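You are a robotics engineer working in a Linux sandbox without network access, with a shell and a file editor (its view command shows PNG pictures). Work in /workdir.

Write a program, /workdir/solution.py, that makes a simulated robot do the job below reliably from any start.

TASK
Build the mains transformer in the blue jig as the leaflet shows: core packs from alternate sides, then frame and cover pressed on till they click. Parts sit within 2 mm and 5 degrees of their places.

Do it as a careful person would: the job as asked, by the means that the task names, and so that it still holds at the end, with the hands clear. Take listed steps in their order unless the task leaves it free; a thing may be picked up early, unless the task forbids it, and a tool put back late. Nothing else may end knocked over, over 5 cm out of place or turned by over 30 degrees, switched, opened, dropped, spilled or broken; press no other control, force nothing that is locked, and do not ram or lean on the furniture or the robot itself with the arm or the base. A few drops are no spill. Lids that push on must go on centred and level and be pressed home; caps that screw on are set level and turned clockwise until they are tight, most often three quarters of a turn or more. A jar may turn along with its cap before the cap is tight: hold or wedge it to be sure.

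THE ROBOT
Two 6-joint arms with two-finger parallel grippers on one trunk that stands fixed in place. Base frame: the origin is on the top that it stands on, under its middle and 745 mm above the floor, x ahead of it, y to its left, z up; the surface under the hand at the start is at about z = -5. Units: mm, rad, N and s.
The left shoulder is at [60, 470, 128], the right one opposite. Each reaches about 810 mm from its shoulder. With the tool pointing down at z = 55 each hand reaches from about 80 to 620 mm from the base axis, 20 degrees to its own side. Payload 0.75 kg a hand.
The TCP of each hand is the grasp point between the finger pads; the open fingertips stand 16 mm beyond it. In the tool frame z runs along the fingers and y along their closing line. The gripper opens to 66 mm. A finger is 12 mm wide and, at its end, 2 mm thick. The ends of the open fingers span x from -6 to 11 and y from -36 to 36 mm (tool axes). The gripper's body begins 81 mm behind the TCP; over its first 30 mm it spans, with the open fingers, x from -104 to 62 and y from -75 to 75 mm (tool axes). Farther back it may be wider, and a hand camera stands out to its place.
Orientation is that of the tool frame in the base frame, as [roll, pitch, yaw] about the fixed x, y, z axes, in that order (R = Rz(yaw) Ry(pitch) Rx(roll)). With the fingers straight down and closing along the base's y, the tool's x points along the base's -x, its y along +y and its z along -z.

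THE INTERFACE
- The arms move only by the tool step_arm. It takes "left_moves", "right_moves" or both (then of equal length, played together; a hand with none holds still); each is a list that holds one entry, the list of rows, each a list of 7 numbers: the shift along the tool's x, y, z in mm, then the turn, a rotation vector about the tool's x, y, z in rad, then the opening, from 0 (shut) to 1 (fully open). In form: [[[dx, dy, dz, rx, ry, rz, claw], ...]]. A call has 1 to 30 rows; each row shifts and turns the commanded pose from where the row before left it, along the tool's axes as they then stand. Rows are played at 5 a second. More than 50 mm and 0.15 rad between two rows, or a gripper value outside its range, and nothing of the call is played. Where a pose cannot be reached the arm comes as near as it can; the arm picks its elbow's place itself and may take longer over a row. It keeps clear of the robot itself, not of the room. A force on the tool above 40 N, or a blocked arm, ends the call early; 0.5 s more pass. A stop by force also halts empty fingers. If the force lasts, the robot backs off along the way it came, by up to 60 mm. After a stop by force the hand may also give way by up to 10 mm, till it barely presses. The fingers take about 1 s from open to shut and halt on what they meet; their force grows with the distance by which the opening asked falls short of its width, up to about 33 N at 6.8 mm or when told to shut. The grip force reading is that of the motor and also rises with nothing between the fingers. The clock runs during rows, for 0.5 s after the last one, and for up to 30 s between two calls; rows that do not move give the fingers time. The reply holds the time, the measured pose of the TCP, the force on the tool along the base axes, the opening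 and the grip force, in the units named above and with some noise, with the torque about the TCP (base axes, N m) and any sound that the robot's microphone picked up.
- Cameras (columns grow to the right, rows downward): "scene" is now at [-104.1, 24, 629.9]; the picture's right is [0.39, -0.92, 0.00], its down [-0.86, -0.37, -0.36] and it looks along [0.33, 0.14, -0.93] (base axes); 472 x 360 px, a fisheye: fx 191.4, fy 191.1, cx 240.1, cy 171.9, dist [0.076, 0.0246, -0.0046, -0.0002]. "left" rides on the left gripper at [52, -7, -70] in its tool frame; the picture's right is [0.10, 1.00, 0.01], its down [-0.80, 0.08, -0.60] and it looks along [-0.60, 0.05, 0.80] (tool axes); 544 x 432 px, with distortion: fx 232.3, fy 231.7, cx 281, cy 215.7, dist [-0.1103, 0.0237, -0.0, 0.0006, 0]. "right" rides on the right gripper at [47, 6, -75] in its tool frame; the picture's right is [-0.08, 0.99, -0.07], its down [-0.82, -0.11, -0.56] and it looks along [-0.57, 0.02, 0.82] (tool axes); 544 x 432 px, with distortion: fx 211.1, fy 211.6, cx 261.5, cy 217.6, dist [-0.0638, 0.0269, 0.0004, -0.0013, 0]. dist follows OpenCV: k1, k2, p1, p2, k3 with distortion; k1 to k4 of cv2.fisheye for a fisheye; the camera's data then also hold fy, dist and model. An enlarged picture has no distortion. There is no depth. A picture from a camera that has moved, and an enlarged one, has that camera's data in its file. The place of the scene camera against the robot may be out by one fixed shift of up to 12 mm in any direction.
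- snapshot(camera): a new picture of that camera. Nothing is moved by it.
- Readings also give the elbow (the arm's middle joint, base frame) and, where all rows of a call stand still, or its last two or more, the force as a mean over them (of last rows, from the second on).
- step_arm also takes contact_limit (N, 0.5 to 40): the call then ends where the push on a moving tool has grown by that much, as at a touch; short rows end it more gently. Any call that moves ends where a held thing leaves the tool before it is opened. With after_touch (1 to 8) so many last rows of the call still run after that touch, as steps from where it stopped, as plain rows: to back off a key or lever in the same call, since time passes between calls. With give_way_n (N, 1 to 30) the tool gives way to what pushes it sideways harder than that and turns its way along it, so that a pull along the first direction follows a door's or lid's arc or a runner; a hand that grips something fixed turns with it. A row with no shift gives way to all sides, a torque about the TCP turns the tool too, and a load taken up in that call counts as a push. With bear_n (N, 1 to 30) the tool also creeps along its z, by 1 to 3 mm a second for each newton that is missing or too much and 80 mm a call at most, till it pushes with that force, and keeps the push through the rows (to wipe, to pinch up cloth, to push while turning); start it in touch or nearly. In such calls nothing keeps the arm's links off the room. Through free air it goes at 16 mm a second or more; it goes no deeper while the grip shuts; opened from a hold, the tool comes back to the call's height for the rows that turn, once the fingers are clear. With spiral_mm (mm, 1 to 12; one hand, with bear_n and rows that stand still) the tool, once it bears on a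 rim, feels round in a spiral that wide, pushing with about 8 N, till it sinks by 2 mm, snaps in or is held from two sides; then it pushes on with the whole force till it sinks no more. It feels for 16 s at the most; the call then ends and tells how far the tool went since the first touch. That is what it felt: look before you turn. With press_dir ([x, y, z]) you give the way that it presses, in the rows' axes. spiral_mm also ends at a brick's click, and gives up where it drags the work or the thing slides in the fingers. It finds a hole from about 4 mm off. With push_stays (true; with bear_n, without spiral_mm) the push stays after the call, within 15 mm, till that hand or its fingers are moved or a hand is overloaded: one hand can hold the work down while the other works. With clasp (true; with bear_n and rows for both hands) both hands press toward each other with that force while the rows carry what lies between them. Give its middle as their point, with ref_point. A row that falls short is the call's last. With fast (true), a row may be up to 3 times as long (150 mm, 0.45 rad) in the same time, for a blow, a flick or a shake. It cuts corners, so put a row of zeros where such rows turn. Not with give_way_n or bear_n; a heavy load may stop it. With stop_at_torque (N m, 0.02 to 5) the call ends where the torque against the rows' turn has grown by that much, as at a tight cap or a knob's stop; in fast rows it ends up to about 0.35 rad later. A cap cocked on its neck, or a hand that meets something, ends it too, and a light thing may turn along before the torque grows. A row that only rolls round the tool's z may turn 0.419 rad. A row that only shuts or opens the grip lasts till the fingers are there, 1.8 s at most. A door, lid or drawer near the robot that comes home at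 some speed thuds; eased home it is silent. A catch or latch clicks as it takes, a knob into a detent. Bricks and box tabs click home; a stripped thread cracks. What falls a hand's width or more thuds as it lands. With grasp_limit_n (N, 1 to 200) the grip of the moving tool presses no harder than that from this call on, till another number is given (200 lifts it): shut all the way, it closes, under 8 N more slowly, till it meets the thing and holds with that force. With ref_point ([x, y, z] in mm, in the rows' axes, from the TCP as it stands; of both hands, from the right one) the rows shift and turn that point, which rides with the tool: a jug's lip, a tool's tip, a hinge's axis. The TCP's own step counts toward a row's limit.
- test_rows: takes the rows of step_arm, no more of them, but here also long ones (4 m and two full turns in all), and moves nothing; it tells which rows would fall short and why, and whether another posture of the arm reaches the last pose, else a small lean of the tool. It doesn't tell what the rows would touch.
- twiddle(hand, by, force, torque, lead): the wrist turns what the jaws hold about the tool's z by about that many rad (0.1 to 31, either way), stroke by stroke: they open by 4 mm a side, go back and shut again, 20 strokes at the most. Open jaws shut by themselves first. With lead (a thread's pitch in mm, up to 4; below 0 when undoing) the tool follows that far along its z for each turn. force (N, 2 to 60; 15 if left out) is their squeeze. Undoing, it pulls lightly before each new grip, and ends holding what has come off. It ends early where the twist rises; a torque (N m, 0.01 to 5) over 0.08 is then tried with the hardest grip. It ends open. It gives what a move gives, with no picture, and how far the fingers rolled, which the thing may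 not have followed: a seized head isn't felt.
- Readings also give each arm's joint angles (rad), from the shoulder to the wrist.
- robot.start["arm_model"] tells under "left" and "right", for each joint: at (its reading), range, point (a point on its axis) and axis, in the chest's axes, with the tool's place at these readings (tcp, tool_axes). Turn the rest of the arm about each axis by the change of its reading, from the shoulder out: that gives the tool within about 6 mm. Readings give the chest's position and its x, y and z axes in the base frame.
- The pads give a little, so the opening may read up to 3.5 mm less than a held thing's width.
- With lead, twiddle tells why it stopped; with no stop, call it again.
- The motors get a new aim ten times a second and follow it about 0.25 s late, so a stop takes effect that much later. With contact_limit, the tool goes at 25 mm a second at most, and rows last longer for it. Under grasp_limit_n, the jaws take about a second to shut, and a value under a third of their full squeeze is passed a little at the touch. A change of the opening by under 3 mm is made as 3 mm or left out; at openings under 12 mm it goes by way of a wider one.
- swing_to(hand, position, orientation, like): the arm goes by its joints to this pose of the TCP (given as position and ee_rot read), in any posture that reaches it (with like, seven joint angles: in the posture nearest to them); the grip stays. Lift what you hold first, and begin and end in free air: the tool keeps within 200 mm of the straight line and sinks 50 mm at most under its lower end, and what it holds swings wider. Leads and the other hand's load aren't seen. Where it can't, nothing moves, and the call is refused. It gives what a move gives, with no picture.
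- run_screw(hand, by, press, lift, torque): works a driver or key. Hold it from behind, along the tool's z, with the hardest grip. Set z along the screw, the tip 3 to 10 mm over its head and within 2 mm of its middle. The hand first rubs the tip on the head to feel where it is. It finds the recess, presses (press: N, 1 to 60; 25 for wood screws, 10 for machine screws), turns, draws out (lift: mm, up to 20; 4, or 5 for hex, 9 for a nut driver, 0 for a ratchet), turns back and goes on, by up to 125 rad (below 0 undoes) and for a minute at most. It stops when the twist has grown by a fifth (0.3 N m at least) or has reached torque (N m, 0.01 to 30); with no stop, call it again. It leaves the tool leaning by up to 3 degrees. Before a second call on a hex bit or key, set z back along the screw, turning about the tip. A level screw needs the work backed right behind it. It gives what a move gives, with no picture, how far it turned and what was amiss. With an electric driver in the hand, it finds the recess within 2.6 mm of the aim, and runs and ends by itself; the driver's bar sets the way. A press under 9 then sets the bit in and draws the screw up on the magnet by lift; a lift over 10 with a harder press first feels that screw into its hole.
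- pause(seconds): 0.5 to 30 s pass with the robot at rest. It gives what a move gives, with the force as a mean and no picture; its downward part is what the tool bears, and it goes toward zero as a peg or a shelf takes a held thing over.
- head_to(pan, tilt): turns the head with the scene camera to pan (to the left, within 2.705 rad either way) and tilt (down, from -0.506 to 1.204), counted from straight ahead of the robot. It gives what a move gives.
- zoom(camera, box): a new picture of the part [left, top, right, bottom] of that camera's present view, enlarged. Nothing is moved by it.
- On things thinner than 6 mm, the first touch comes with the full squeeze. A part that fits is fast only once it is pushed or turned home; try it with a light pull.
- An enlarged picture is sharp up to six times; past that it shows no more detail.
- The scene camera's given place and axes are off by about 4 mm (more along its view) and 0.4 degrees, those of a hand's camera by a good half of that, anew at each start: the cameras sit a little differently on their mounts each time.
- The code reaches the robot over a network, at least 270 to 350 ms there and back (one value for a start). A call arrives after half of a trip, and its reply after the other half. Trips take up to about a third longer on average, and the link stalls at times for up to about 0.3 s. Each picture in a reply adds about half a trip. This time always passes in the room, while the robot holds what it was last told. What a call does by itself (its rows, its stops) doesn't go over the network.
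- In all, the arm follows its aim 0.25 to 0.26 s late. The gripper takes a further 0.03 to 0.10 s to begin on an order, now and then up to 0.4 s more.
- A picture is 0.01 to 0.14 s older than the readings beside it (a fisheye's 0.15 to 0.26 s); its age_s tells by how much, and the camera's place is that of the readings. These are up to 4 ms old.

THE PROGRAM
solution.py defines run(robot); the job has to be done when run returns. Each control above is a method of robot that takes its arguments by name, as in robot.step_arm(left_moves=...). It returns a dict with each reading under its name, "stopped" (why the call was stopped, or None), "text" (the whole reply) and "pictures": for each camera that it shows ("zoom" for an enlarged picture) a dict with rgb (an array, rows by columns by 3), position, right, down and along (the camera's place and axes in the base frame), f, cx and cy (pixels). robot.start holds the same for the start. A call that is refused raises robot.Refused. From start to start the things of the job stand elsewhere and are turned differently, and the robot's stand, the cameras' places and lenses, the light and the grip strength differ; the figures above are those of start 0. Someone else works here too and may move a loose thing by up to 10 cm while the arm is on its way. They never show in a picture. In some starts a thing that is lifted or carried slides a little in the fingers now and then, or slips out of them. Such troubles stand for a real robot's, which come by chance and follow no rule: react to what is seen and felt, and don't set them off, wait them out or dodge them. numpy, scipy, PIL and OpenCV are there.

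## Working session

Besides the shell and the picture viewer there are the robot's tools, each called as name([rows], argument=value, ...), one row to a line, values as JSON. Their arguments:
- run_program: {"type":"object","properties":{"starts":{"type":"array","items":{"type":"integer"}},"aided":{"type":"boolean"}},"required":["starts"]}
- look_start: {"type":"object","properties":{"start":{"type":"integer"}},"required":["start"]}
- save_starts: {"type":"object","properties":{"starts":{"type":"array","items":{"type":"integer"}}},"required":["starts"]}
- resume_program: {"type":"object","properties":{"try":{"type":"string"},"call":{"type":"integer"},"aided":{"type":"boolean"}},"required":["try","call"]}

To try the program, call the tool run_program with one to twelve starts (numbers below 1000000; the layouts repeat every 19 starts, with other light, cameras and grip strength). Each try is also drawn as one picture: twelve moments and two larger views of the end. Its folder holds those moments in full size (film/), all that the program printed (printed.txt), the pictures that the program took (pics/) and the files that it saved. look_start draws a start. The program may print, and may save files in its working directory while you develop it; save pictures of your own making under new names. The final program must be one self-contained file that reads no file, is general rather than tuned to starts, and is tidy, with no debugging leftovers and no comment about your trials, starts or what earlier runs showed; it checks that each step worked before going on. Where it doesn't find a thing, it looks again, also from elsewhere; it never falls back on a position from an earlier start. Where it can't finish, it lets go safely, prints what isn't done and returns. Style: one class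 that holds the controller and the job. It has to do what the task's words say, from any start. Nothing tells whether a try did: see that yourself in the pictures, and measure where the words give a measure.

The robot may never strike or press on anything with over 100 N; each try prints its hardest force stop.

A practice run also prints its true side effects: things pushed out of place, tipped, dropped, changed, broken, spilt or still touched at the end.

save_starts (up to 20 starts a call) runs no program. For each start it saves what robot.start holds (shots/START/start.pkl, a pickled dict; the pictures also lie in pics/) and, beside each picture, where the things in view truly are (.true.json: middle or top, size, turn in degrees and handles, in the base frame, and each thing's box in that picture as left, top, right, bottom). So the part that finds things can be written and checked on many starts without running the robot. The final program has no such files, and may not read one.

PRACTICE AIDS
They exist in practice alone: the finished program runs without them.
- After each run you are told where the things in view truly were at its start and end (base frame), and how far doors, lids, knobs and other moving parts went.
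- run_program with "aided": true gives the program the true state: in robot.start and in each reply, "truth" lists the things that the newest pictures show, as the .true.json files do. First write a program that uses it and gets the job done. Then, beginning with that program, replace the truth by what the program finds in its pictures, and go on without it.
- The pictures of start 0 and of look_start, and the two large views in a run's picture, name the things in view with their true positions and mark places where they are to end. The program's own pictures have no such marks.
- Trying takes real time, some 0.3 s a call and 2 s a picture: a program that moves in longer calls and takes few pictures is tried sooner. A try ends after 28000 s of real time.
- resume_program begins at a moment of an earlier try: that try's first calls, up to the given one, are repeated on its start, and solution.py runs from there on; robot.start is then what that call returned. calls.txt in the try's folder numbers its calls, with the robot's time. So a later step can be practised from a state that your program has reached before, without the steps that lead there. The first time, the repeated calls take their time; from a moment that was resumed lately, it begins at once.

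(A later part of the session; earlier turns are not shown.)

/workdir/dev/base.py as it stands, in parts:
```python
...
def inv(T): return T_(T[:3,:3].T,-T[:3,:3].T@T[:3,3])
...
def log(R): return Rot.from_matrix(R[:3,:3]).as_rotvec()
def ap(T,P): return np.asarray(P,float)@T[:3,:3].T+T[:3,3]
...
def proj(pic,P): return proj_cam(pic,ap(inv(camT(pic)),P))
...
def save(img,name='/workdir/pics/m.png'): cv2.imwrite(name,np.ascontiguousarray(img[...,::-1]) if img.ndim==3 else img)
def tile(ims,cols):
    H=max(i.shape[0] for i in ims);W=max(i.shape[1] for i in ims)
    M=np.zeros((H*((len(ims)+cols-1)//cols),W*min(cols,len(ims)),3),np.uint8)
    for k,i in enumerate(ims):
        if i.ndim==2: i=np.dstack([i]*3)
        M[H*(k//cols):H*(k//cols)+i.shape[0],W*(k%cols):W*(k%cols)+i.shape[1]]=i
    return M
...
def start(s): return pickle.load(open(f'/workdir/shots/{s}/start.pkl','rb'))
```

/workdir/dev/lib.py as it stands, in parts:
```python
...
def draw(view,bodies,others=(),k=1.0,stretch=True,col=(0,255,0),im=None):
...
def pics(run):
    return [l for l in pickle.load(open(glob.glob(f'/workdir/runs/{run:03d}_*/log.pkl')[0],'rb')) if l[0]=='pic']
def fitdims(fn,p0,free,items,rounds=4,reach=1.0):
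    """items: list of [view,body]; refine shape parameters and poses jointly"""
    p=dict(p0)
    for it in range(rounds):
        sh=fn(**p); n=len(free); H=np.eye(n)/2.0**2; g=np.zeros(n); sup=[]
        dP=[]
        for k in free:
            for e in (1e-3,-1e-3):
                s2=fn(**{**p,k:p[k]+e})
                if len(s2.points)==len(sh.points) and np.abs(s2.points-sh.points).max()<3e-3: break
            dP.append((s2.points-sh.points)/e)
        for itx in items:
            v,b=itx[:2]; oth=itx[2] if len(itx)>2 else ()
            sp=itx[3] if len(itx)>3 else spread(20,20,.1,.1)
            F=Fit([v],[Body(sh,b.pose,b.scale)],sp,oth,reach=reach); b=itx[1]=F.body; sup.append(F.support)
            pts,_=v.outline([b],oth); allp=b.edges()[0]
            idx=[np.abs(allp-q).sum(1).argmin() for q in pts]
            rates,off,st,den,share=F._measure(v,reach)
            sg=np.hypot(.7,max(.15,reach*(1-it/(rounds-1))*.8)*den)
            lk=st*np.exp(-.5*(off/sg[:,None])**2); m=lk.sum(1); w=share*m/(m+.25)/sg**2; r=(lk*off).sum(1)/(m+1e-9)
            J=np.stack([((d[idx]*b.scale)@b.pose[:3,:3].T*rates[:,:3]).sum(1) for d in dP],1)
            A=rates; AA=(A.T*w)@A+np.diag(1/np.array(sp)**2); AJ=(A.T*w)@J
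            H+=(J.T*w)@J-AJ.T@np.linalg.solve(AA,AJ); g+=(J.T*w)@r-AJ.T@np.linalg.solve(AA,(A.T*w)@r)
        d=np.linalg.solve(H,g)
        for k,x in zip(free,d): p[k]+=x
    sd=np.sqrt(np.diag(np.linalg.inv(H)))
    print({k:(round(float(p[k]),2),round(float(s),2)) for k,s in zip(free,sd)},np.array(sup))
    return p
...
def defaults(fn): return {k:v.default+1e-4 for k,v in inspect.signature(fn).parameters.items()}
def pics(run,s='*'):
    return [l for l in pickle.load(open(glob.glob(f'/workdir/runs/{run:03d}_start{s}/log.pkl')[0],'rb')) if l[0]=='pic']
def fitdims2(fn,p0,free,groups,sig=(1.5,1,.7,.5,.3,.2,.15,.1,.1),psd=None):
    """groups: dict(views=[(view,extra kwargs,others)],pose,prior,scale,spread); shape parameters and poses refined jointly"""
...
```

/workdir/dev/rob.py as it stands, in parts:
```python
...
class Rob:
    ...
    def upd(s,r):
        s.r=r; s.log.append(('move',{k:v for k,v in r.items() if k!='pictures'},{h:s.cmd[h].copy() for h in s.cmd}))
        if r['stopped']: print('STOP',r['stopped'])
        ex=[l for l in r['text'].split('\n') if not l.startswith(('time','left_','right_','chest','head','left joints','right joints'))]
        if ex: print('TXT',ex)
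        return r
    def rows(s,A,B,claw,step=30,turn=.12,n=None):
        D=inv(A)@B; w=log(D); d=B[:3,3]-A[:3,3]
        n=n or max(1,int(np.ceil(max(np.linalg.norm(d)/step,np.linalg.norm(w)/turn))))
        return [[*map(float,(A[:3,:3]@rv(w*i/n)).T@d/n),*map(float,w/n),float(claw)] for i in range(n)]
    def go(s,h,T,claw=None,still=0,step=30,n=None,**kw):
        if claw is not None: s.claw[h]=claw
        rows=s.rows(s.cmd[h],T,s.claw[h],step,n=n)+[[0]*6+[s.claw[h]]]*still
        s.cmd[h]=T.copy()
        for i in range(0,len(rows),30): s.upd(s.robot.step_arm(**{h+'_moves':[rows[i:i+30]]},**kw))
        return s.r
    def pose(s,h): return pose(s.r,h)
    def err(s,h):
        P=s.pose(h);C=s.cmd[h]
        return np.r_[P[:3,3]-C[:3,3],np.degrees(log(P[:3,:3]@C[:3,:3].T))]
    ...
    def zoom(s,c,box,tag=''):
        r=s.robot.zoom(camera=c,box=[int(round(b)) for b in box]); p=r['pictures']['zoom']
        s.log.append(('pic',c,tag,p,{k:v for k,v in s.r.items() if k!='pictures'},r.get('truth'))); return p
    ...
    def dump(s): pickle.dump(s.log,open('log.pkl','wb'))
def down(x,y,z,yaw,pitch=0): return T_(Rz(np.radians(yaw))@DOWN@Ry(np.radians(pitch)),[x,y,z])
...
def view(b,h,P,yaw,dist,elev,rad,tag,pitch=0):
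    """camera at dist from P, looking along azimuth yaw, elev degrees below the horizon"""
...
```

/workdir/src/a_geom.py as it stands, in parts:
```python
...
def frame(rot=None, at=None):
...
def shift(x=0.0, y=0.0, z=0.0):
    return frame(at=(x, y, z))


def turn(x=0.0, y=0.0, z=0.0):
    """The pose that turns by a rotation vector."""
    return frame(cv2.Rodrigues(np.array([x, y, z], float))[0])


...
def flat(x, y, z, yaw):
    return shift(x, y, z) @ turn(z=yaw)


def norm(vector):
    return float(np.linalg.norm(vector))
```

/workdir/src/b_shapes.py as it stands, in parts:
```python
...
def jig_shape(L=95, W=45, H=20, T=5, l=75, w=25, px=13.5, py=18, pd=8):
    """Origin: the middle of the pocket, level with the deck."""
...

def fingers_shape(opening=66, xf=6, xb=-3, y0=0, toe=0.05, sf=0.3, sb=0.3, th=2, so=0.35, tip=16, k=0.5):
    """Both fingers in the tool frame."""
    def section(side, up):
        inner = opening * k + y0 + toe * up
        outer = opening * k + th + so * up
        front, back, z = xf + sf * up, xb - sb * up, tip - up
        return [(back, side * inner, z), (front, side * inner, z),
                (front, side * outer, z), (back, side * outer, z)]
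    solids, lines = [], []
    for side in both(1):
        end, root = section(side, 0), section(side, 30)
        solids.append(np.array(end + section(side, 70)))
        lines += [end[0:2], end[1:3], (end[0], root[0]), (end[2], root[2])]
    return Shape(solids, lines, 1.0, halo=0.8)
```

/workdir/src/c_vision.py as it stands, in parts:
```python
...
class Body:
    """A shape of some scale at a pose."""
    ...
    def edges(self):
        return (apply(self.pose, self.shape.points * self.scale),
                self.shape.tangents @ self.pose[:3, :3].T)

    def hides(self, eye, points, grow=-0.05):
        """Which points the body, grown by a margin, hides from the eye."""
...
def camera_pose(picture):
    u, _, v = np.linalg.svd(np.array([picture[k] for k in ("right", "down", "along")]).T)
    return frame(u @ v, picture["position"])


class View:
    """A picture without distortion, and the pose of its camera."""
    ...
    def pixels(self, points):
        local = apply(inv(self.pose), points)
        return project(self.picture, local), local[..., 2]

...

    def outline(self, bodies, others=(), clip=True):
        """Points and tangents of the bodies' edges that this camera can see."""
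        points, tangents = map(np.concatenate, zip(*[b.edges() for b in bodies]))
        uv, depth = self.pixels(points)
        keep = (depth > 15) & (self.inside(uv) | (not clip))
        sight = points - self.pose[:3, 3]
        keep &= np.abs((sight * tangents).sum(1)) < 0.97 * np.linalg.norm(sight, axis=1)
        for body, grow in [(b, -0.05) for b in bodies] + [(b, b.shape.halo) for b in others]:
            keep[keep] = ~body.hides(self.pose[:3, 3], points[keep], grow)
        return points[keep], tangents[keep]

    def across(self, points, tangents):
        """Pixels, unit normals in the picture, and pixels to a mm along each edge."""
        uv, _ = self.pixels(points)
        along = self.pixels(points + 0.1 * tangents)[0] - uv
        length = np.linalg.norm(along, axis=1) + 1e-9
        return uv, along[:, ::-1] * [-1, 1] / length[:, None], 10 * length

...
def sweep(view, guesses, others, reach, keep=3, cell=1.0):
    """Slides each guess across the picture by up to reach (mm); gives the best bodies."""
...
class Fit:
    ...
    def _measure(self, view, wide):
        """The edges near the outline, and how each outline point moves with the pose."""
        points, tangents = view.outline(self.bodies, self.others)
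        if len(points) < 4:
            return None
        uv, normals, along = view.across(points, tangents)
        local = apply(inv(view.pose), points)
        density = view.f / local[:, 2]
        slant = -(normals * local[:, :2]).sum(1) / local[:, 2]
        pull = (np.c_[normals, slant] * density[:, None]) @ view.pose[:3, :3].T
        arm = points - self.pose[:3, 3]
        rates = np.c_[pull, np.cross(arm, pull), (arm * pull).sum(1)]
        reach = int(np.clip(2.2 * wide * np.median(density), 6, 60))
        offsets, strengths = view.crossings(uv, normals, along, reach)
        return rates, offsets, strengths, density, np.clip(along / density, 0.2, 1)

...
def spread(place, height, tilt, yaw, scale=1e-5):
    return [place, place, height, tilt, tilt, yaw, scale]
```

```bash
cd /workdir/dev && python3 - <<'E'
s=open('../src/b_shapes.py').read()
s=s.replace("xf=6, xb=-3, y0=0, toe=0.05, sf=0.3, sb=0.3, th=2, so=0.35, tip=16, k=0.5","xf=8.6, xb=-1.48, y0=-0.06, toe=0.096, sf=0.213, sb=0.351, th=1.4, so=0.405, tip=15.7, k=0.5")
open('../src/b_shapes.py','w').write(s)
E
cat > ../src/d_arm.py <<'E'
# --------------------------------------------------------------- kinematics

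class Arm:
    """One arm's kinematics."""

    UPPER, FORE, HAND = np.array([59.55, 0, 300.0]), 300.0, 199.8

    def __init__(self, model, chest):
        self.shoulder = np.add(model["point"][1], chest)
        self.range = np.delete(np.array(model["range"]), 2, 0)

    def links(self, q):
        """Poses of the six links, each at its joint, and of the tool."""
        steps = (frame(at=self.shoulder) @ turn(z=q[0]), turn(y=q[1]),
                 frame(at=self.UPPER) @ turn(y=q[2]), turn(z=q[3]),
                 shift(z=self.FORE) @ turn(y=q[4]), turn(z=q[5]), shift(z=self.HAND))
        return list(itertools.accumulate(steps, np.matmul))

    def forward(self, q):
        return self.links(q)[-1]

    def jacobian(self, q):
        *links, tool = self.links(q)
        axes = np.array([link[:3, k] for link, k in zip(links, (2, 1, 1, 2, 1, 2))])
        levers = tool[:3, 3] - np.array([link[:3, 3] for link in links])
        return np.c_[np.cross(axes, levers), axes].T

    def inverse(self, tool):
        """Joint angles with the elbow up, or None where the arm is too short."""
        x, y, z = tool[:3, 3] - self.HAND * tool[:3, 2] - self.shoulder
        upper, far = norm(self.UPPER), norm((x, y, z))
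        cosine = (far ** 2 - upper ** 2 - self.FORE ** 2) / (2 * upper * self.FORE)
        if abs(cosine) > 0.999:
            return None
        bend, kink = np.arccos(cosine), np.arctan2(self.UPPER[0], self.UPPER[2])
        lift = np.arctan2(self.FORE * np.sin(bend), upper + self.FORE * cosine)
        q = [np.arctan2(y, x), np.arctan2(np.hypot(x, y), z) - lift - kink, bend + kink]
        w = (turn(z=q[0]) @ turn(y=q[1] + q[2]))[:3, :3].T @ tool[:3, :3]
        return np.array(q + [np.arctan2(w[1, 2], w[0, 2]), np.arccos(np.clip(w[2, 2], -1, 1)),
                             np.arctan2(w[2, 1], -w[2, 0])])


E
cat > ../solution.py <<'E'
import sys; sys.path.insert(0,'/workdir/dev')
from rob import *
import lib
def run(robot):
    b=Rob(robot); h='right'
    arm=lib.Arm(robot.start['arm_model'][h],[0,0,128])
    p0=robot.start['pictures'][h]
    def pic(tag,P=(15,0,50),k=.75):
        u=proj(p0,ap(pose(robot.start,h),P)); k=p0['f']*k
        b.zoom(h,[max(0,u[0]-k),max(0,u[1]-.8*k),min(544,u[0]+k),u[1]+.8*k],tag)
    try:
        pic('finger',(0,0,0),.6)
        for T in (down(200,-80,120,50),down(150,-90,70,80),down(170,-60,70,120),down(170,20,70,200),down(135,-35,60,140),down(110,-40,50,50)):
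            b.go(h,T,still=2); print(b.err(h), b.r[h+'_force'])
            pic('jig')
        for T in (down(110,-18,30,50),down(110,-18,30,140),down(90,0,30,90),down(70,0,30,90),down(50,0,60,90),down(20,0,60,90)):
            print(T[:3,3],robot.test_rows(right_moves=[b.rows(b.cmd[h],T,1,n=3)])['text'])
        q0=arm.inverse(b.cmd[h])
        for j in range(6):
            st=[.002,.003,.004,.004,.004,.003][j]
            for k in [*range(2,14,2),*range(11,-10,-1),-6,-3,0,3,0]:
                q=q0.copy(); q[j]+=k*st*(-1 if j in(1,2) else 1)
                b.go(h,arm.forward(q))
                if k%2==0: pic(f'id{j}')
    finally: b.dump()
E
```

```text
(no output)
```

run_program(starts=[0,19], aided=true)

```text
start 0: the program ran to its end; ended at 268 s after 325 calls; force stops 0; side effects: none; picture: runs/009_start0/film.png
truly, at the start (base frame, mm): mains coil middle [338.0, 232.0, 23.0], turned 157.0 degrees; e-shaped core pack middle [-100.0, -210.0, 13.0], turned 28.0 degrees; straight core pack middle [241.0, 66.0, 13.0], turned 152.0 degrees; e-shaped core pack middle [-21.0, -169.0, 13.0], turned 28.0 degrees; straight core pack middle [306.0, 115.0, 13.0], turned 123.0 degrees; e-shaped core pack middle [-143.0, -128.0, 13.0], turned 28.0 degrees; straight core pack middle [200.0, 116.0, 13.0], turned 123.0 degrees; e-shaped core pack middle [-75.0, -79.0, 13.0], turned -104.0 degrees; straight core pack middle [282.0, 155.0, 13.0], turned -83.0 degrees; clamp frame middle [124.0, -189.0, 13.0], turned 32.0 degrees; terminal cover middle [243.0, 409.0, 3.0], turned 55.0 degrees; short pack rest middle [253.0, 115.0, 2.0], turned 33.0 degrees
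truly, at the end (base frame, mm): mains coil middle [338.0, 232.0, 23.0], turned 157.0 degrees; e-shaped core pack middle [-100.0, -210.0, 13.0], turned 28.0 degrees; straight core pack middle [241.0, 66.0, 13.0], turned 152.0 degrees; e-shaped core pack middle [-21.0, -169.0, 13.0], turned 28.0 degrees; straight core pack middle [306.0, 115.0, 13.0], turned 123.0 degrees; e-shaped core pack middle [-143.0, -128.0, 13.0], turned 28.0 degrees; straight core pack middle [200.0, 116.0, 13.0], turned 123.0 degrees; e-shaped core pack middle [-75.0, -79.0, 13.0], turned -104.0 degrees; straight core pack middle [282.0, 155.0, 13.0], turned -83.0 degrees; clamp frame middle [124.0, -189.0, 13.0], turned 32.0 degrees; terminal cover middle [243.0, 409.0, 3.0], turned 55.0 degrees; short pack rest middle [253.0, 115.0, 2.0], turned 33.0 degrees; long pack rest middle [-84.0, -149.0, 2.0], turned 28.0 degrees; leaflet middle [-189.0, 127.0, 134.0], turned 40.0 degrees
[ 2.2  -0.9  -2.6  -0.51  0.02 -0.69] [4.3, 7.6, -0.3]
[ 2.3   0.4   0.1  -0.04 -0.2  -0.9 ] [1.6, 5.4, 0.7]
[-4.   -2.3   1.8   0.4  -0.34  0.07] [-2.7, -6.4, -0.8]
[ 2.8  -2.8   2.3   0.37 -0.42 -0.8 ] [-1.1, -8.5, -1.0]
[ 3.1   0.   -3.9  -0.48 -0.34  0.12] [2.1, 8.4, -1.6]
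[ 3.3  -0.6  -3.5  -0.47 -0.55 -0.29] [2.7, 8.4, -1.4]
[110. -18.  30.] every row is in reach
[110. -18.  30.] every row is in reach
[90.  0. 30.] right hand would fall short: row 3 (row 3: the arm would meet the robot's body; short by 14.0 mm and 0.209 rad; no clear posture reaches the last pose from here)
[70.  0. 30.] right hand would fall short: row 2, 3 (row 2: the arm would meet the robot's body; short by 14.0 mm and 0.157 rad; no clear posture reaches the last pose from here)
[50.  0. 60.] right hand would fall short: row 2, 3 (row 2: the arm would meet the robot's body; short by 21.0 mm and 0.209 rad; no clear posture reaches the last pose from here)
[20.  0. 60.] right hand would fall short: row 1, 2, 3 (row 1: the arm would meet the robot's body; short by 6.0 mm and 0.035 rad; no clear posture reaches the last pose from here)

start 19: the program ran to its end; ended at 276 s after 325 calls; force stops 0; side effects: none; picture: runs/009_start19/film.png
truly, at the start (base frame, mm): mains coil middle [338.0, 232.0, 23.0], turned 157.0 degrees; e-shaped core pack middle [-100.0, -210.0, 13.0], turned 28.0 degrees; straight core pack middle [241.0, 66.0, 13.0], turned 152.0 degrees; e-shaped core pack middle [-21.0, -169.0, 13.0], turned 28.0 degrees; straight core pack middle [306.0, 115.0, 13.0], turned 123.0 degrees; e-shaped core pack middle [-143.0, -128.0, 13.0], turned 28.0 degrees; straight core pack middle [200.0, 116.0, 13.0], turned 123.0 degrees; e-shaped core pack middle [-75.0, -79.0, 13.0], turned -104.0 degrees; straight core pack middle [282.0, 155.0, 13.0], turned -83.0 degrees; clamp frame middle [124.0, -189.0, 13.0], turned 32.0 degrees; terminal cover middle [243.0, 409.0, 3.0], turned 55.0 degrees; short pack rest middle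 [253.0, 115.0, 2.0], turned 33.0 degrees
truly, at the end (base frame, mm): mains coil middle [338.0, 232.0, 23.0], turned 157.0 degrees; e-shaped core pack middle [-100.0, -210.0, 13.0], turned 28.0 degrees; straight core pack middle [241.0, 66.0, 13.0], turned 152.0 degrees; e-shaped core pack middle [-21.0, -169.0, 13.0], turned 28.0 degrees; straight core pack middle [306.0, 115.0, 13.0], turned 123.0 degrees; e-shaped core pack middle [-143.0, -128.0, 13.0], turned 28.0 degrees; straight core pack middle [200.0, 116.0, 13.0], turned 123.0 degrees; e-shaped core pack middle [-75.0, -79.0, 13.0], turned -104.0 degrees; straight core pack middle [282.0, 155.0, 13.0], turned -83.0 degrees; clamp frame middle [124.0, -189.0, 13.0], turned 32.0 degrees; terminal cover middle [243.0, 409.0, 3.0], turned 55.0 degrees; short pack rest middle [253.0, 115.0, 2.0], turned 33.0 degrees; long pack rest middle [-84.0, -149.0, 2.0], turned 28.0 degrees; leaflet middle [-189.0, 127.0, 134.0], turned 40.0 degrees
[ 5.1  -0.8  -2.4  -0.51  0.01 -0.58] [3.0, 6.8, -0.4]
[ 3.   -2.1   1.6  -0.15 -0.18 -0.67] [1.2, 4.7, -0.2]
[-2.   -2.1   1.3   0.16 -0.28  0.01] [-0.1, -3.7, -0.4]
[ 2.   -2.    2.7   0.07 -0.28 -0.4 ] [-1.9, -9.2, -1.0]
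[ 3.6  -2.4  -4.   -0.54 -0.15  0.29] [2.2, 7.5, -1.7]
[ 4.9  -1.2  -4.1  -0.48 -0.39  0.11] [1.6, 7.4, -1.5]
[110. -18.  30.] every row is in reach
[110. -18.  30.] every row is in reach
[90.  0. 30.] right hand would fall short: row 3 (row 3: the arm would meet the robot's body; short by 14.0 mm and 0.209 rad; no clear posture reaches the last pose from here)
[70.  0. 30.] right hand would fall short: row 2, 3 (row 2: the arm would meet the robot's body; short by 13.0 mm and 0.157 rad; no clear posture reaches the last pose from here)
[50.  0. 60.] right hand would fall short: row 2, 3 (row 2: the arm would meet the robot's body; short by 20.0 mm and 0.192 rad; no clear posture reaches the last pose from here)
[20.  0. 60.] right hand would fall short: row 1, 2, 3 (row 1: the arm would meet the robot's body; short by 6.0 mm and 0.035 rad; no clear posture reaches the last pose from here)
```

```bash
cd /workdir/dev && cat > jig.py <<'E'
from lib import *
groups=[]
p=defaults(jig_shape); p.update(L=98,W=47,H=22,T=6,l=77,w=24)
J=flat(110,-18,17,50*DEG)
sh=jig_shape(**p)
for s in (0,19):
    L=pics(9,s); l=L[0]; M=inv(rpose(l[4],'right'))@camera_pose(l[3]); v=View(l[3],M); fb=Body(fingers_shape(66),np.eye(4))
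    F=Fit([v],sweep(v,[fb.at(frame(at=v.pose[:3,2]*d)) for d in range(-6,7)],(),8,1,.5),spread(3,3,.004,.004),prior=np.eye(4),reach=1)
    M=inv(F.pose)@M; print(F.support,F.pose[:3,3]); pickle.dump(M,open(f'M{s}.pkl','wb'))
    for l in L[1:7]:
        T=rpose(l[4],'right'); v=View(l[3],T@M); oth=[fb.at(T)]
        c=sweep(v,[Body(sh,shift(z=z)@J@turn(z=a*DEG)) for a in range(-8,9,2) for z in(-8,-4,0,4,8)],oth,25,3,2)
        F=max([Fit([v],[b],spread(10,10,.03,.05),oth,reach=5) for b in c],key=lambda f:f.support)
        groups.append(dict(views=[(v,{},oth)],pose=F.pose,prior=J,scale=.997,spread=spread(20,20,.05,.1)))
p=fitdims2(jig_shape,p,['W','H','T','l','w','px','py','pd'],groups,sig=(3,2,1.5,1,.7,.5,.3,.2,.15),psd={k:3 for k in p})
sh=jig_shape(**p)
for G in groups: print(gap(J,G['pose'])*[1,1,1,57,57,57])
save(tile([draw(G['views'][0][0],[Body(sh,G['pose'],.997)],G['views'][0][2],k=1.1) for G in groups[:6]],3))
E
python3 jig.py
```

```text
0.9632202326306812 [-0.21  0.59 -0.51]
0.9928641205859869 [-1.56  1.04  2.61]
W=46.016(0.03), H=23.223(0.06), T=0.252(0.06), l=77.005(0.04), w=23.426(0.02), px=14.083(0.02), py=18.440(0.03), pd=8.350(0.07) [0.75 0.82 0.76 0.85 0.63 0.85 0.83 0.86 0.76 0.86 0.88 0.8 ]
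[-2.04 -3.24 -0.92  0.72  0.54 -2.34]
[-4.59  0.19  0.22  1.64 -1.49 -2.92]
[-4.65 -0.83 -0.98  0.9  -0.58 -2.47]
[-2.63 -5.01 -1.29 -0.08 -1.95 -2.9 ]
[-3.06 -1.18  2.02 -1.03 -0.7  -1.24]
[-1.41  0.    1.55  0.8  -1.29 -2.59]
[-2.54 -1.63 -3.9   0.02 -1.22 -2.76]
[-4.49  0.58  0.18  1.63 -1.13 -3.03]
[-4.74 -1.9   0.13 -0.2  -0.59 -2.21]
[-2.43 -4.85 -0.74  0.12 -2.07 -3.03]
[-4.59 -0.85  0.65  1.08 -0.86 -2.59]
[-1.36 -0.09  2.15  0.6  -0.72 -2.76]
```

View /workdir/pics/m.png

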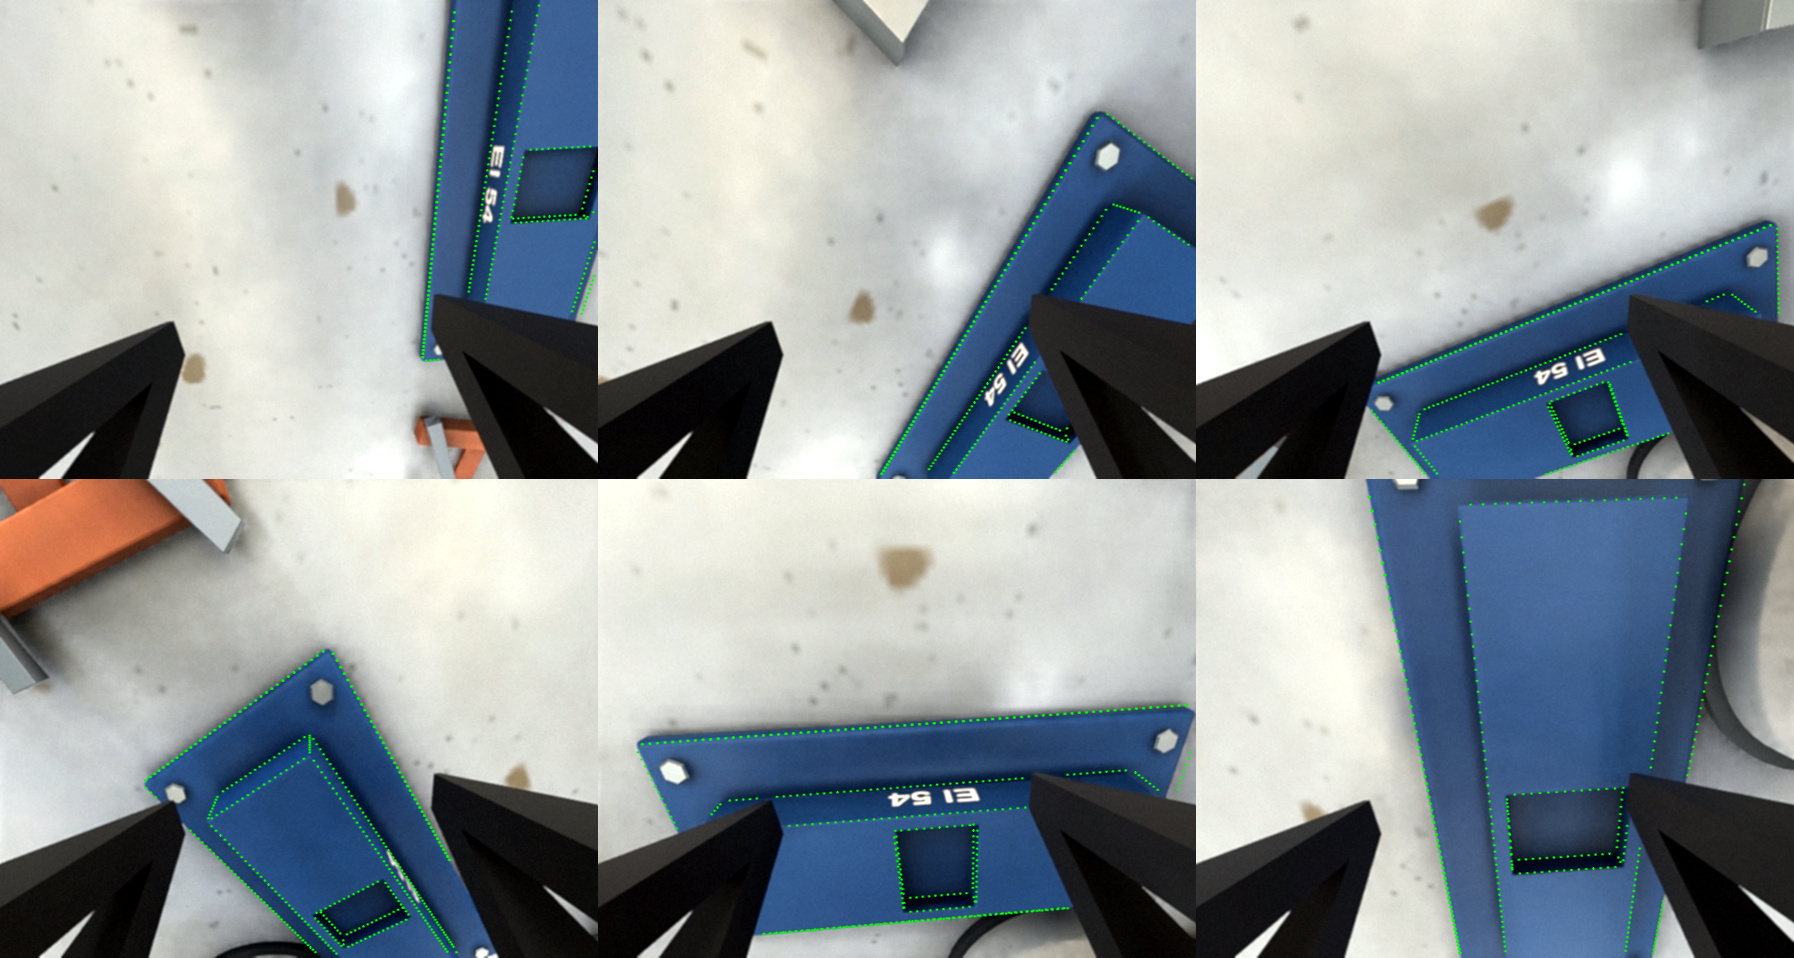

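```bash
cd /workdir/dev && python3 - <<'E'
s=open('../src/c_vision.py').read()
s=s.replace('''    def outline(self, bodies, others=(), clip=True):
        """Points and tangents of the bodies' edges that this camera can see."""''','''    def outline(self, bodies, others=(), clip=True, apart=0.0):
        """Points and tangents of the bodies' edges that this camera can see.

        Creases that run within apart (pixels) of a contour are left out.
        """''')
s=s.replace('''        return points[keep], tangents[keep]

''','''        points, tangents, sight = points[keep], tangents[keep], sight[keep]
        if not (apart and len(points)):
            return points, tangents
        behind = points + 0.8 * sight / np.linalg.norm(sight, axis=1)[:, None]
        crease = np.any([b.hides(self.pose[:3, 3], behind, -0.02) for b in bodies], 0)
        uv, normals, density = self.across(points, tangents)
        to = uv[~crease] - uv[crease][:, None]
        normal = normals[crease][:, None]
        beside = ((np.abs((normals[~crease] * normal).sum(2)) > 0.95)
                  & (np.abs((to * normal).sum(2)) < apart)
                  & (np.abs((to[..., ::-1] * normal) @ [1, -1]) < 1.5 * density[crease, None] + 1))
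        crease[crease] = beside.any(1)
        return points[~crease], tangents[~crease]

''')
s=s.replace('''        points, tangents = view.outline(self.bodies, self.others)
''','''        apart = 2.5 + 1.5 * wide * view.f / max(view.pixels(self.pose[:3, 3])[1], 40)
        points, tangents = view.outline(self.bodies, self.others, apart=apart)
        self._points = points
''')
open('../src/c_vision.py','w').write(s)
s=open('lib.py').read()
s=s.replace('''                pts,_=v.outline([b],oth); allp=b.edges()[0]
                idx=[np.abs(allp-q).sum(1).argmin() for q in pts]
                rates,off,st,den,share=F._measure(v,max(sgm*1.5,.5))
''','''                rates,off,st,den,share=F._measure(v,max(sgm*1.5,.3))
                pts=F._points; allp=b.edges()[0]
                idx=[np.abs(allp-q).sum(1).argmin() for q in pts]
''')
open('lib.py','w').write(s)
E
sed -i 's/H=22,T=6,l=77,w=24/H=26,T=4,l=77,w=23.5/; s/W=47/W=46/' jig.py && python3 jig.py | head -3
cat > ident.py <<'E'
from lib import *
import matplotlib
E
python3 ident.py
```

```text
0.9632202326306812 [-0.21  0.59 -0.51]
0.9928641205859869 [-1.56  1.04  2.61]
W=45.813(0.03), H=24.702(0.10), T=2.383(0.13), l=77.397(0.05), w=23.728(0.03), px=14.222(0.03), py=18.641(0.04), pd=8.357(0.07) [0.84 0.84 0.8  0.81 0.73 0.93 0.87 0.88 0.83 0.82 0.91 0.92]Traceback (most recent call last):
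  File "/workdir/dev/ident.py", line 2, in <module>
    import matplotlib
ModuleNotFoundError: No module named 'matplotlib'
```

```bash
cd /workdir/dev && sed -i 's/def jig_shape(.*/def jig_shape(L=96.3, W=45, H=25, T=3, l=76, w=23.3, px=13.95, py=18.3, pd=8.2):/' ../src/b_shapes.py && cat >> lib.py <<'E'
def plot(series,size=(310,310),title='',lim=None,grid=5):
    im=np.full((size[1],size[0],3),255,np.uint8)
    A=np.concatenate([np.c_[x,y] for x,y in series]); lo,hi=A.min(0),A.max(0)
    if lim: lo,hi=np.array(lim[0],float),np.array(lim[1],float)
    f=lambda x,y:(int(10+(x-lo[0])/(hi[0]-lo[0]+1e-9)*(size[0]-20)),int(size[1]-10-(y-lo[1])/(hi[1]-lo[1]+1e-9)*(size[1]-20)))
    gx,gy=grid if hasattr(grid,'__len__') else (grid,grid)
    for g in np.arange(np.ceil(lo[0]/gx),hi[0]/gx)*gx: cv2.line(im,f(g,lo[1]),f(g,hi[1]),(220,)*3 if g else (120,)*3)
    for g in np.arange(np.ceil(lo[1]/gy),hi[1]/gy)*gy: cv2.line(im,f(lo[0],g),f(hi[0],g),(220,)*3 if g else (120,)*3)
    for (x,y),c in zip(series,[(0,0,255),(255,0,0),(0,160,0),(200,120,0),(160,0,160),(0,160,160),(0,0,0)]):
        P=[f(a,b) for a,b in zip(x,y)]
        for a,b in zip(P,P[1:]): cv2.line(im,a,b,c,1,cv2.LINE_AA)
        for a in P: cv2.circle(im,a,2,c,-1)
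    cv2.putText(im,title,(5,14),0,.45,(0,0,0),1)
    return im
E
cat > ident.py <<'E'
from lib import *
ims=[];sh=jig_shape()
for s in (0,19):
    M=pickle.load(open(f'M{s}.pkl','rb')); arm=Arm(start(s)['arm_model']['right'],[0,0,128]); fb=Body(fingers_shape(66),np.eye(4))
    L=pickle.load(open(f'../runs/009_start{s}/log.pkl','rb'))
    i0=[i for i,l in enumerate(L) if l[0]=='pic' and l[2]=='jig'][-1]
    J=flat(108,-18,19,47.4*DEG); R=[]; Jc=J; J0=None
    for l in L[i0+1:]:
        if l[0]=='move': R.append([arm.inverse(l[2]['right']),arm.inverse(rpose(l[1],'right')),None,np.r_[l[1]['right_force'],np.array(l[1]['right_wrist_torque'])*1000]])
        else:
            T=rpose(l[4],'right'); v=View(l[3],T@M); oth=[fb.at(T)]
            F=Fit([v],[Body(sh,Jc,.997)],spread(10,10,.03,.05),oth,reach=3); Jc=F.pose
            if J0 is None: J0=Jc
            R[-1][2]=arm.inverse(J0@inv(Jc)@T)
    n=len(R)//6
    for j in range(6):
        r=R[j*n:(j+1)*n]; q0=R[-1][0]
        c=np.array([x[0]-q0 for x in r])*1e3; m=np.array([x[1]-q0 for x in r])*1e3
        k=[i for i,x in enumerate(r) if x[2] is not None]; t=np.array([r[i][2]-q0 for i in k])*1e3
        tau=np.array([arm.jacobian(x[1]).T@x[3] for x in r])[:,j]
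        print(s,j,'K Nm/rad',np.polyfit(m[:,j]-c[:,j],tau,1),'hidden sd',(t-m[k]).std(0))
        ims.append(plot([(c[:,j],m[:,j]),(c[k,j],t[:,j])],title=f'{s} j{j}',lim=([-50,-50],[50,50]) if j else ([-25,-25],[25,25])))
save(tile(ims,6))
E
python3 ident.py
```

```text
0 0 K Nm/rad [  31.87 -131.12] hidden sd [0.64 0.72 0.89 0.96 1.14 1.17]
0 1 K Nm/rad [ 62.69 264.81] hidden sd [0.56 1.93 1.99 0.57 2.29 0.7 ]
0 2 K Nm/rad [ 176.55 -221.98] hidden sd [1.06 0.81 1.22 0.86 1.44 1.08]
0 3 K Nm/rad [ 21.69 170.78] hidden sd [0.49 0.56 0.89 0.89 1.3  0.81]
0 4 K Nm/rad [  68.98 -155.73] hidden sd [0.36 0.6  0.79 0.52 1.69 0.55]
0 5 K Nm/rad [  9.06 -39.49] hidden sd [0.43 0.44 0.77 0.75 0.98 0.78]
19 0 K Nm/rad [32.27 54.65] hidden sd [1.26 0.96 1.77 2.61 2.01 3.03]
19 1 K Nm/rad [ 41.65 361.86] hidden sd [1.02 1.69 1.91 1.55 2.52 1.89]
19 2 K Nm/rad [159.66 -47.02] hidden sd [1.88 1.87 2.48 2.47 3.4  2.9 ]
19 3 K Nm/rad [13.72 90.15] hidden sd [0.69 1.1  1.98 1.4  2.89 1.25]
19 4 K Nm/rad [ 63.64 145.65] hidden sd [1.1  0.87 1.35 1.85 2.26 1.82]
19 5 K Nm/rad [ 11.08 -68.59] hidden sd [0.34 0.35 0.65 0.83 0.98 1.2 ]
```

View /workdir/pics/m.png

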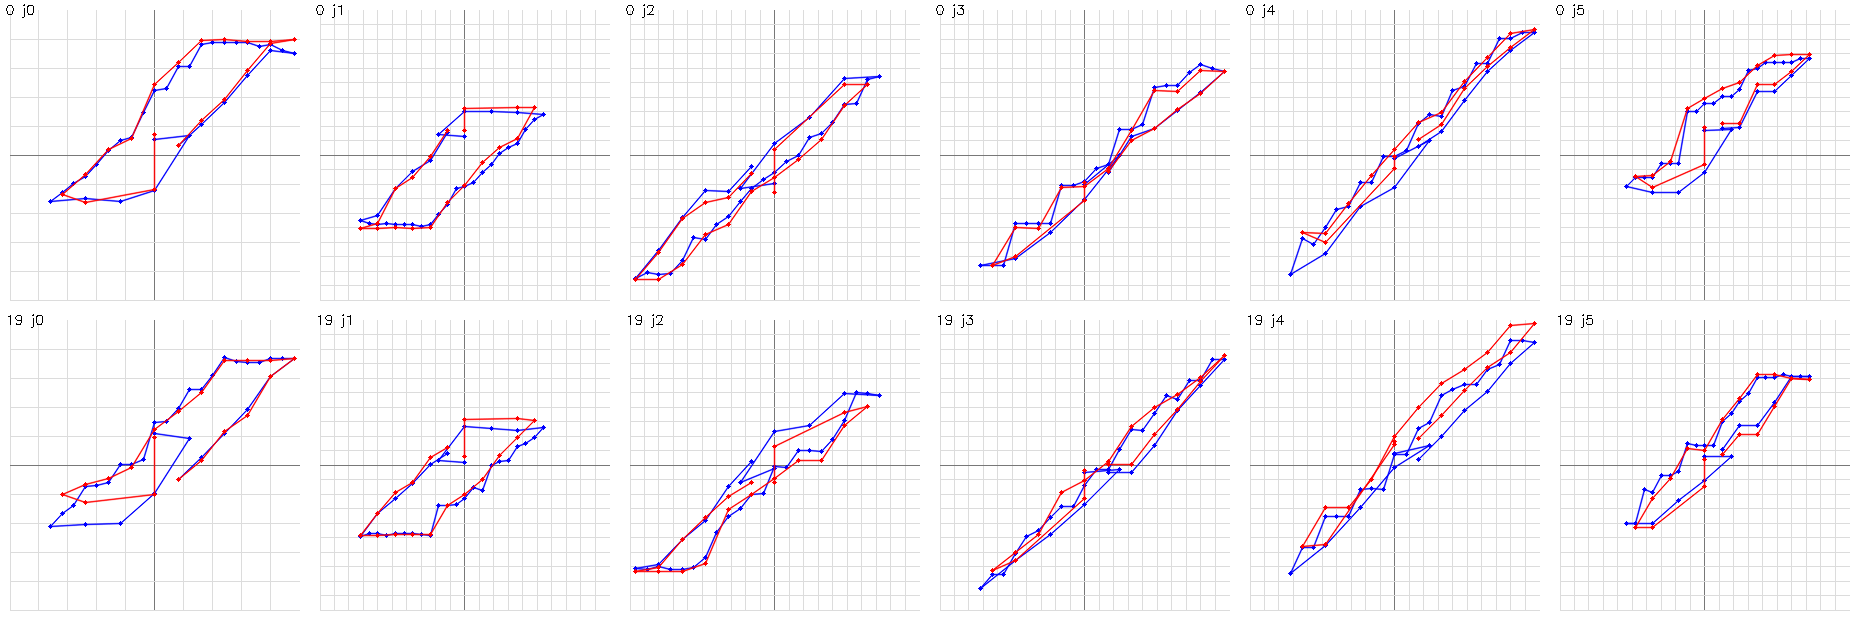

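```bash
cd /workdir/dev && cat > ../solution.py <<'E'
import sys; sys.path.insert(0,'/workdir/dev')
from rob import *
import lib
def run(robot):
    b=Rob(robot); h='right'
    arm=lib.Arm(robot.start['arm_model'][h],[0,0,128])
    out=[]
    def play(qs,tag):
        rows=[]
        for q in qs:
            T=arm.forward(q); rows+=b.rows(b.cmd[h],T,1,n=1); b.cmd[h]=T
        b.upd(robot.step_arm(right_moves=[rows]))
        out.append((tag,np.array(qs),arm.inverse(b.pose(h))))
        return out[-1][2]
    try:
        b.go(h,down(200,-60,100,50),still=2)
        q0=arm.inverse(b.cmd[h]); D=np.array([6,12,6,5,4,10])*1e-3
        for k in [*range(0,50),*range(50,-10,-1)]: play([q0+k*6e-4],'ramp')
        rng=np.random.default_rng(0)
        for amp,hold in ((2,1),(4,1),(2,2),(3,2)):
            for i in range(10):
                q=q0+rng.normal(0,.02,6); play([q,q],'pre')
                n=12//hold*1
                play([q+D*amp*(1-k/n)*(-1)**k for k in range(n) for _ in range(hold)]+[q],f'dith{amp}{hold}')
        for hold in (1,2):
          for a in (1,1.25,1.5,1.75,2,2.5):
            for sg in (1,1,1,-1,-1,-1):
                q=out[-1][2]; play([q]+[q+sg*a*D]*hold+[q],f'pulse{hold} {a} {sg}')
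    finally: pickle.dump(out,open('out.pkl','wb'))
E
```

```text
(no output)
```

run_program(starts=[0], aided=true)

```text
start 0: the program crashed; ended at 161 s after 133 calls; force stops 0; side effects: none; picture: runs/010_start0/film.png
truly, at the start (base frame, mm): mains coil middle [338.0, 232.0, 23.0], turned 157.0 degrees; e-shaped core pack middle [-100.0, -210.0, 13.0], turned 28.0 degrees; straight core pack middle [241.0, 66.0, 13.0], turned 152.0 degrees; e-shaped core pack middle [-21.0, -169.0, 13.0], turned 28.0 degrees; straight core pack middle [306.0, 115.0, 13.0], turned 123.0 degrees; e-shaped core pack middle [-143.0, -128.0, 13.0], turned 28.0 degrees; straight core pack middle [200.0, 116.0, 13.0], turned 123.0 degrees; e-shaped core pack middle [-75.0, -79.0, 13.0], turned -104.0 degrees; straight core pack middle [282.0, 155.0, 13.0], turned -83.0 degrees; clamp frame middle [124.0, -189.0, 13.0], turned 32.0 degrees; terminal cover middle [243.0, 409.0, 3.0], turned 55.0 degrees; short pack rest middle [253.0, 115.0, 2.0], turned 33.0 degrees
truly, at the end (base frame, mm): mains coil middle [338.0, 232.0, 23.0], turned 157.0 degrees; e-shaped core pack middle [-100.0, -210.0, 13.0], turned 28.0 degrees; straight core pack middle [241.0, 66.0, 13.0], turned 152.0 degrees; e-shaped core pack middle [-21.0, -169.0, 13.0], turned 28.0 degrees; straight core pack middle [306.0, 115.0, 13.0], turned 123.0 degrees; e-shaped core pack middle [-143.0, -128.0, 13.0], turned 28.0 degrees; straight core pack middle [200.0, 116.0, 13.0], turned 123.0 degrees; e-shaped core pack middle [-75.0, -79.0, 13.0], turned -104.0 degrees; straight core pack middle [282.0, 155.0, 13.0], turned -83.0 degrees; clamp frame middle [124.0, -189.0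, 13.0], turned 32.0 degrees; terminal cover middle [243.0, 409.0, 3.0], turned 55.0 degrees; short pack rest middle [253.0, 115.0, 2.0], turned 33.0 degrees; long pack rest middle [-84.0, -149.0, 2.0], turned 28.0 degrees; leaflet middle [-189.0, 127.0, 134.0], turned 40.0 degrees
Traceback (most recent call last):
  File "solution.py", line 24, in run
    play([q+D*amp*(1-k/n)*(-1)**k for k in range(n) for _ in range(hold)]+[q],f'dith{amp}{hold}')
    ~~~~^^^^^^^^^^^^^^^^^^^^^^^^^^^^^^^^^^^^^^^^^^^^^^^^^^^^^^^^^^^^^^^^^^^^^^^^^^^^^^^^^^^^^^^^^
  File "solution.py", line 12, in play
    b.upd(robot.step_arm(right_moves=[rows]))
          ~~~~~~~~~~~~~~^^^^^^^^^^^^^^^^^^^^
Refused: row 2 steps farther than a row can; nothing moved
```

```bash
cd /workdir/dev && python3 - <<'E'
from lib import *
np.set_printoptions(precision=1)
O=pickle.load(open('../runs/010_start0/out.pkl','rb'))
R=[o for o in O if o[0]=='ramp']; q0=R[0][1][0]
c=np.array([o[1][0]-q0 for o in R])*1e3; m=np.array([o[2]-q0 for o in R])*1e3
save(tile([plot([(c[:,j],m[:,j])],title=f'j{j}') for j in range(6)],6))
for t in ('pre','dith21','dith41','dith22','dith32'):
    e=np.array([o[2]-o[1][-1] for o in O if o[0]==t])*1e3; print(t,e.mean(0),e.std(0))
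from collections import defaultdict
d=defaultdict(list)
for o in O:
    if o[0].startswith('pulse'): d[o[0].rsplit(' ',1)[0]].append((o[2]-o[1][0])*1e3)
for k,v in d.items(): print(k,'|'.join(' '.join(f'{x:.1f}' for x in col) for col in np.array(v).T))
E
```

```text
pre [-1.6 -2.2  7.8 -1.9 -6.5  2.7] [3.8 9.7 5.6 3.4 2.7 5.1]
dith21 [ 2.7 -2.1  8.4 -2.2 -4.5  3.2] [1.3 1.7 1.6 1.2 2.1 1.5]
dith41 nan nan
dith22 nan nan
dith32 nan nan<stdin>:8: RuntimeWarning: Mean of empty slice.
numpy/_core/_methods.py:144: RuntimeWarning: invalid value encountered in scalar divide
  ret = ret.dtype.type(ret / rcount)
numpy/_core/_methods.py:222: RuntimeWarning: Degrees of freedom <= 0 for slice
  ret = _var(a, axis=axis, dtype=dtype, out=out, ddof=ddof,
numpy/_core/_methods.py:180: RuntimeWarning: invalid value encountered in divide
  arrmean = um.true_divide(arrmean, div, out=arrmean,
numpy/_core/_methods.py:214: RuntimeWarning: invalid value encountered in scalar divide
  ret = ret.dtype.type(ret / rcount)
```

View /workdir/pics/m.png

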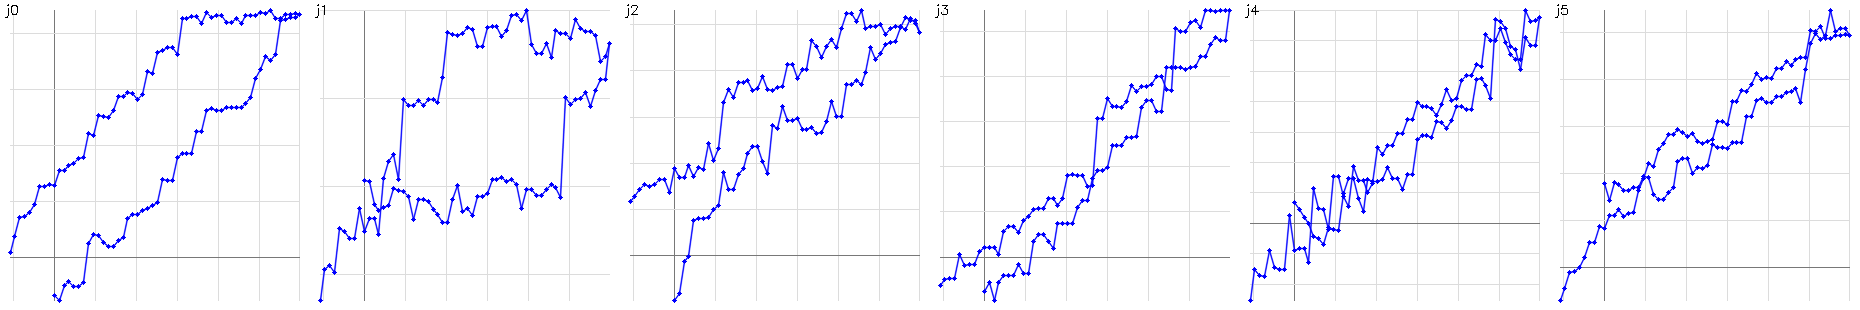

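```bash
cd /workdir/dev && python3 - <<'E'
s=open('../solution.py').read()
s=s.replace("out.append((tag,np.array(qs),arm.inverse(b.pose(h))))","out.append((tag,np.array(qs),arm.inverse(b.pose(h)),np.delete(b.r[h+'_joint angles'],2),b.r['text']))")
s=s.replace("((2,1),(4,1),(2,2),(3,2))","((1.3,1),(2,1),(1.3,2),(2,2))").replace("down(200,-60,100,50)","down(200,-60,100,70)")
s=s.replace("        rng=","        for k in [*range(0,40),*range(40,-1,-1)]: play([q0+k*1e-3*np.array([0,0,0,1,0,0])],'ramp2')\n        rng=")
open('../solution.py','w').write(s)
E
```

```text
(no output)
```

run_program(starts=[0], aided=true)

```text
start 0: the program ran to its end; ended at 490 s after 344 calls; force stops 0; side effects: none; picture: runs/011_start0/film.png
truly, at the start (base frame, mm): mains coil middle [338.0, 232.0, 23.0], turned 157.0 degrees; e-shaped core pack middle [-100.0, -210.0, 13.0], turned 28.0 degrees; straight core pack middle [241.0, 66.0, 13.0], turned 152.0 degrees; e-shaped core pack middle [-21.0, -169.0, 13.0], turned 28.0 degrees; straight core pack middle [306.0, 115.0, 13.0], turned 123.0 degrees; e-shaped core pack middle [-143.0, -128.0, 13.0], turned 28.0 degrees; straight core pack middle [200.0, 116.0, 13.0], turned 123.0 degrees; e-shaped core pack middle [-75.0, -79.0, 13.0], turned -104.0 degrees; straight core pack middle [282.0, 155.0, 13.0], turned -83.0 degrees; clamp frame middle [124.0, -189.0, 13.0], turned 32.0 degrees; terminal cover middle [243.0, 409.0, 3.0], turned 55.0 degrees; short pack rest middle [253.0, 115.0, 2.0], turned 33.0 degrees
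truly, at the end (base frame, mm): mains coil middle [338.0, 232.0, 23.0], turned 157.0 degrees; e-shaped core pack middle [-100.0, -210.0, 13.0], turned 28.0 degrees; straight core pack middle [241.0, 66.0, 13.0], turned 152.0 degrees; e-shaped core pack middle [-21.0, -169.0, 13.0], turned 28.0 degrees; straight core pack middle [306.0, 115.0, 13.0], turned 123.0 degrees; e-shaped core pack middle [-143.0, -128.0, 13.0], turned 28.0 degrees; straight core pack middle [200.0, 116.0, 13.0], turned 123.0 degrees; e-shaped core pack middle [-75.0, -79.0, 13.0], turned -104.0 degrees; straight core pack middle [282.0, 155.0, 13.0], turned -83.0 degrees; clamp frame middle [124.0, -189.0, 13.0], turned 32.0 degrees; terminal cover middle [243.0, 409.0, 3.0], turned 55.0 degrees; long pack rest middle [-84.0, -149.0, 2.0], turned 28.0 degrees; short pack rest middle [253.0, 115.0, 2.0], turned 33.0 degrees
```

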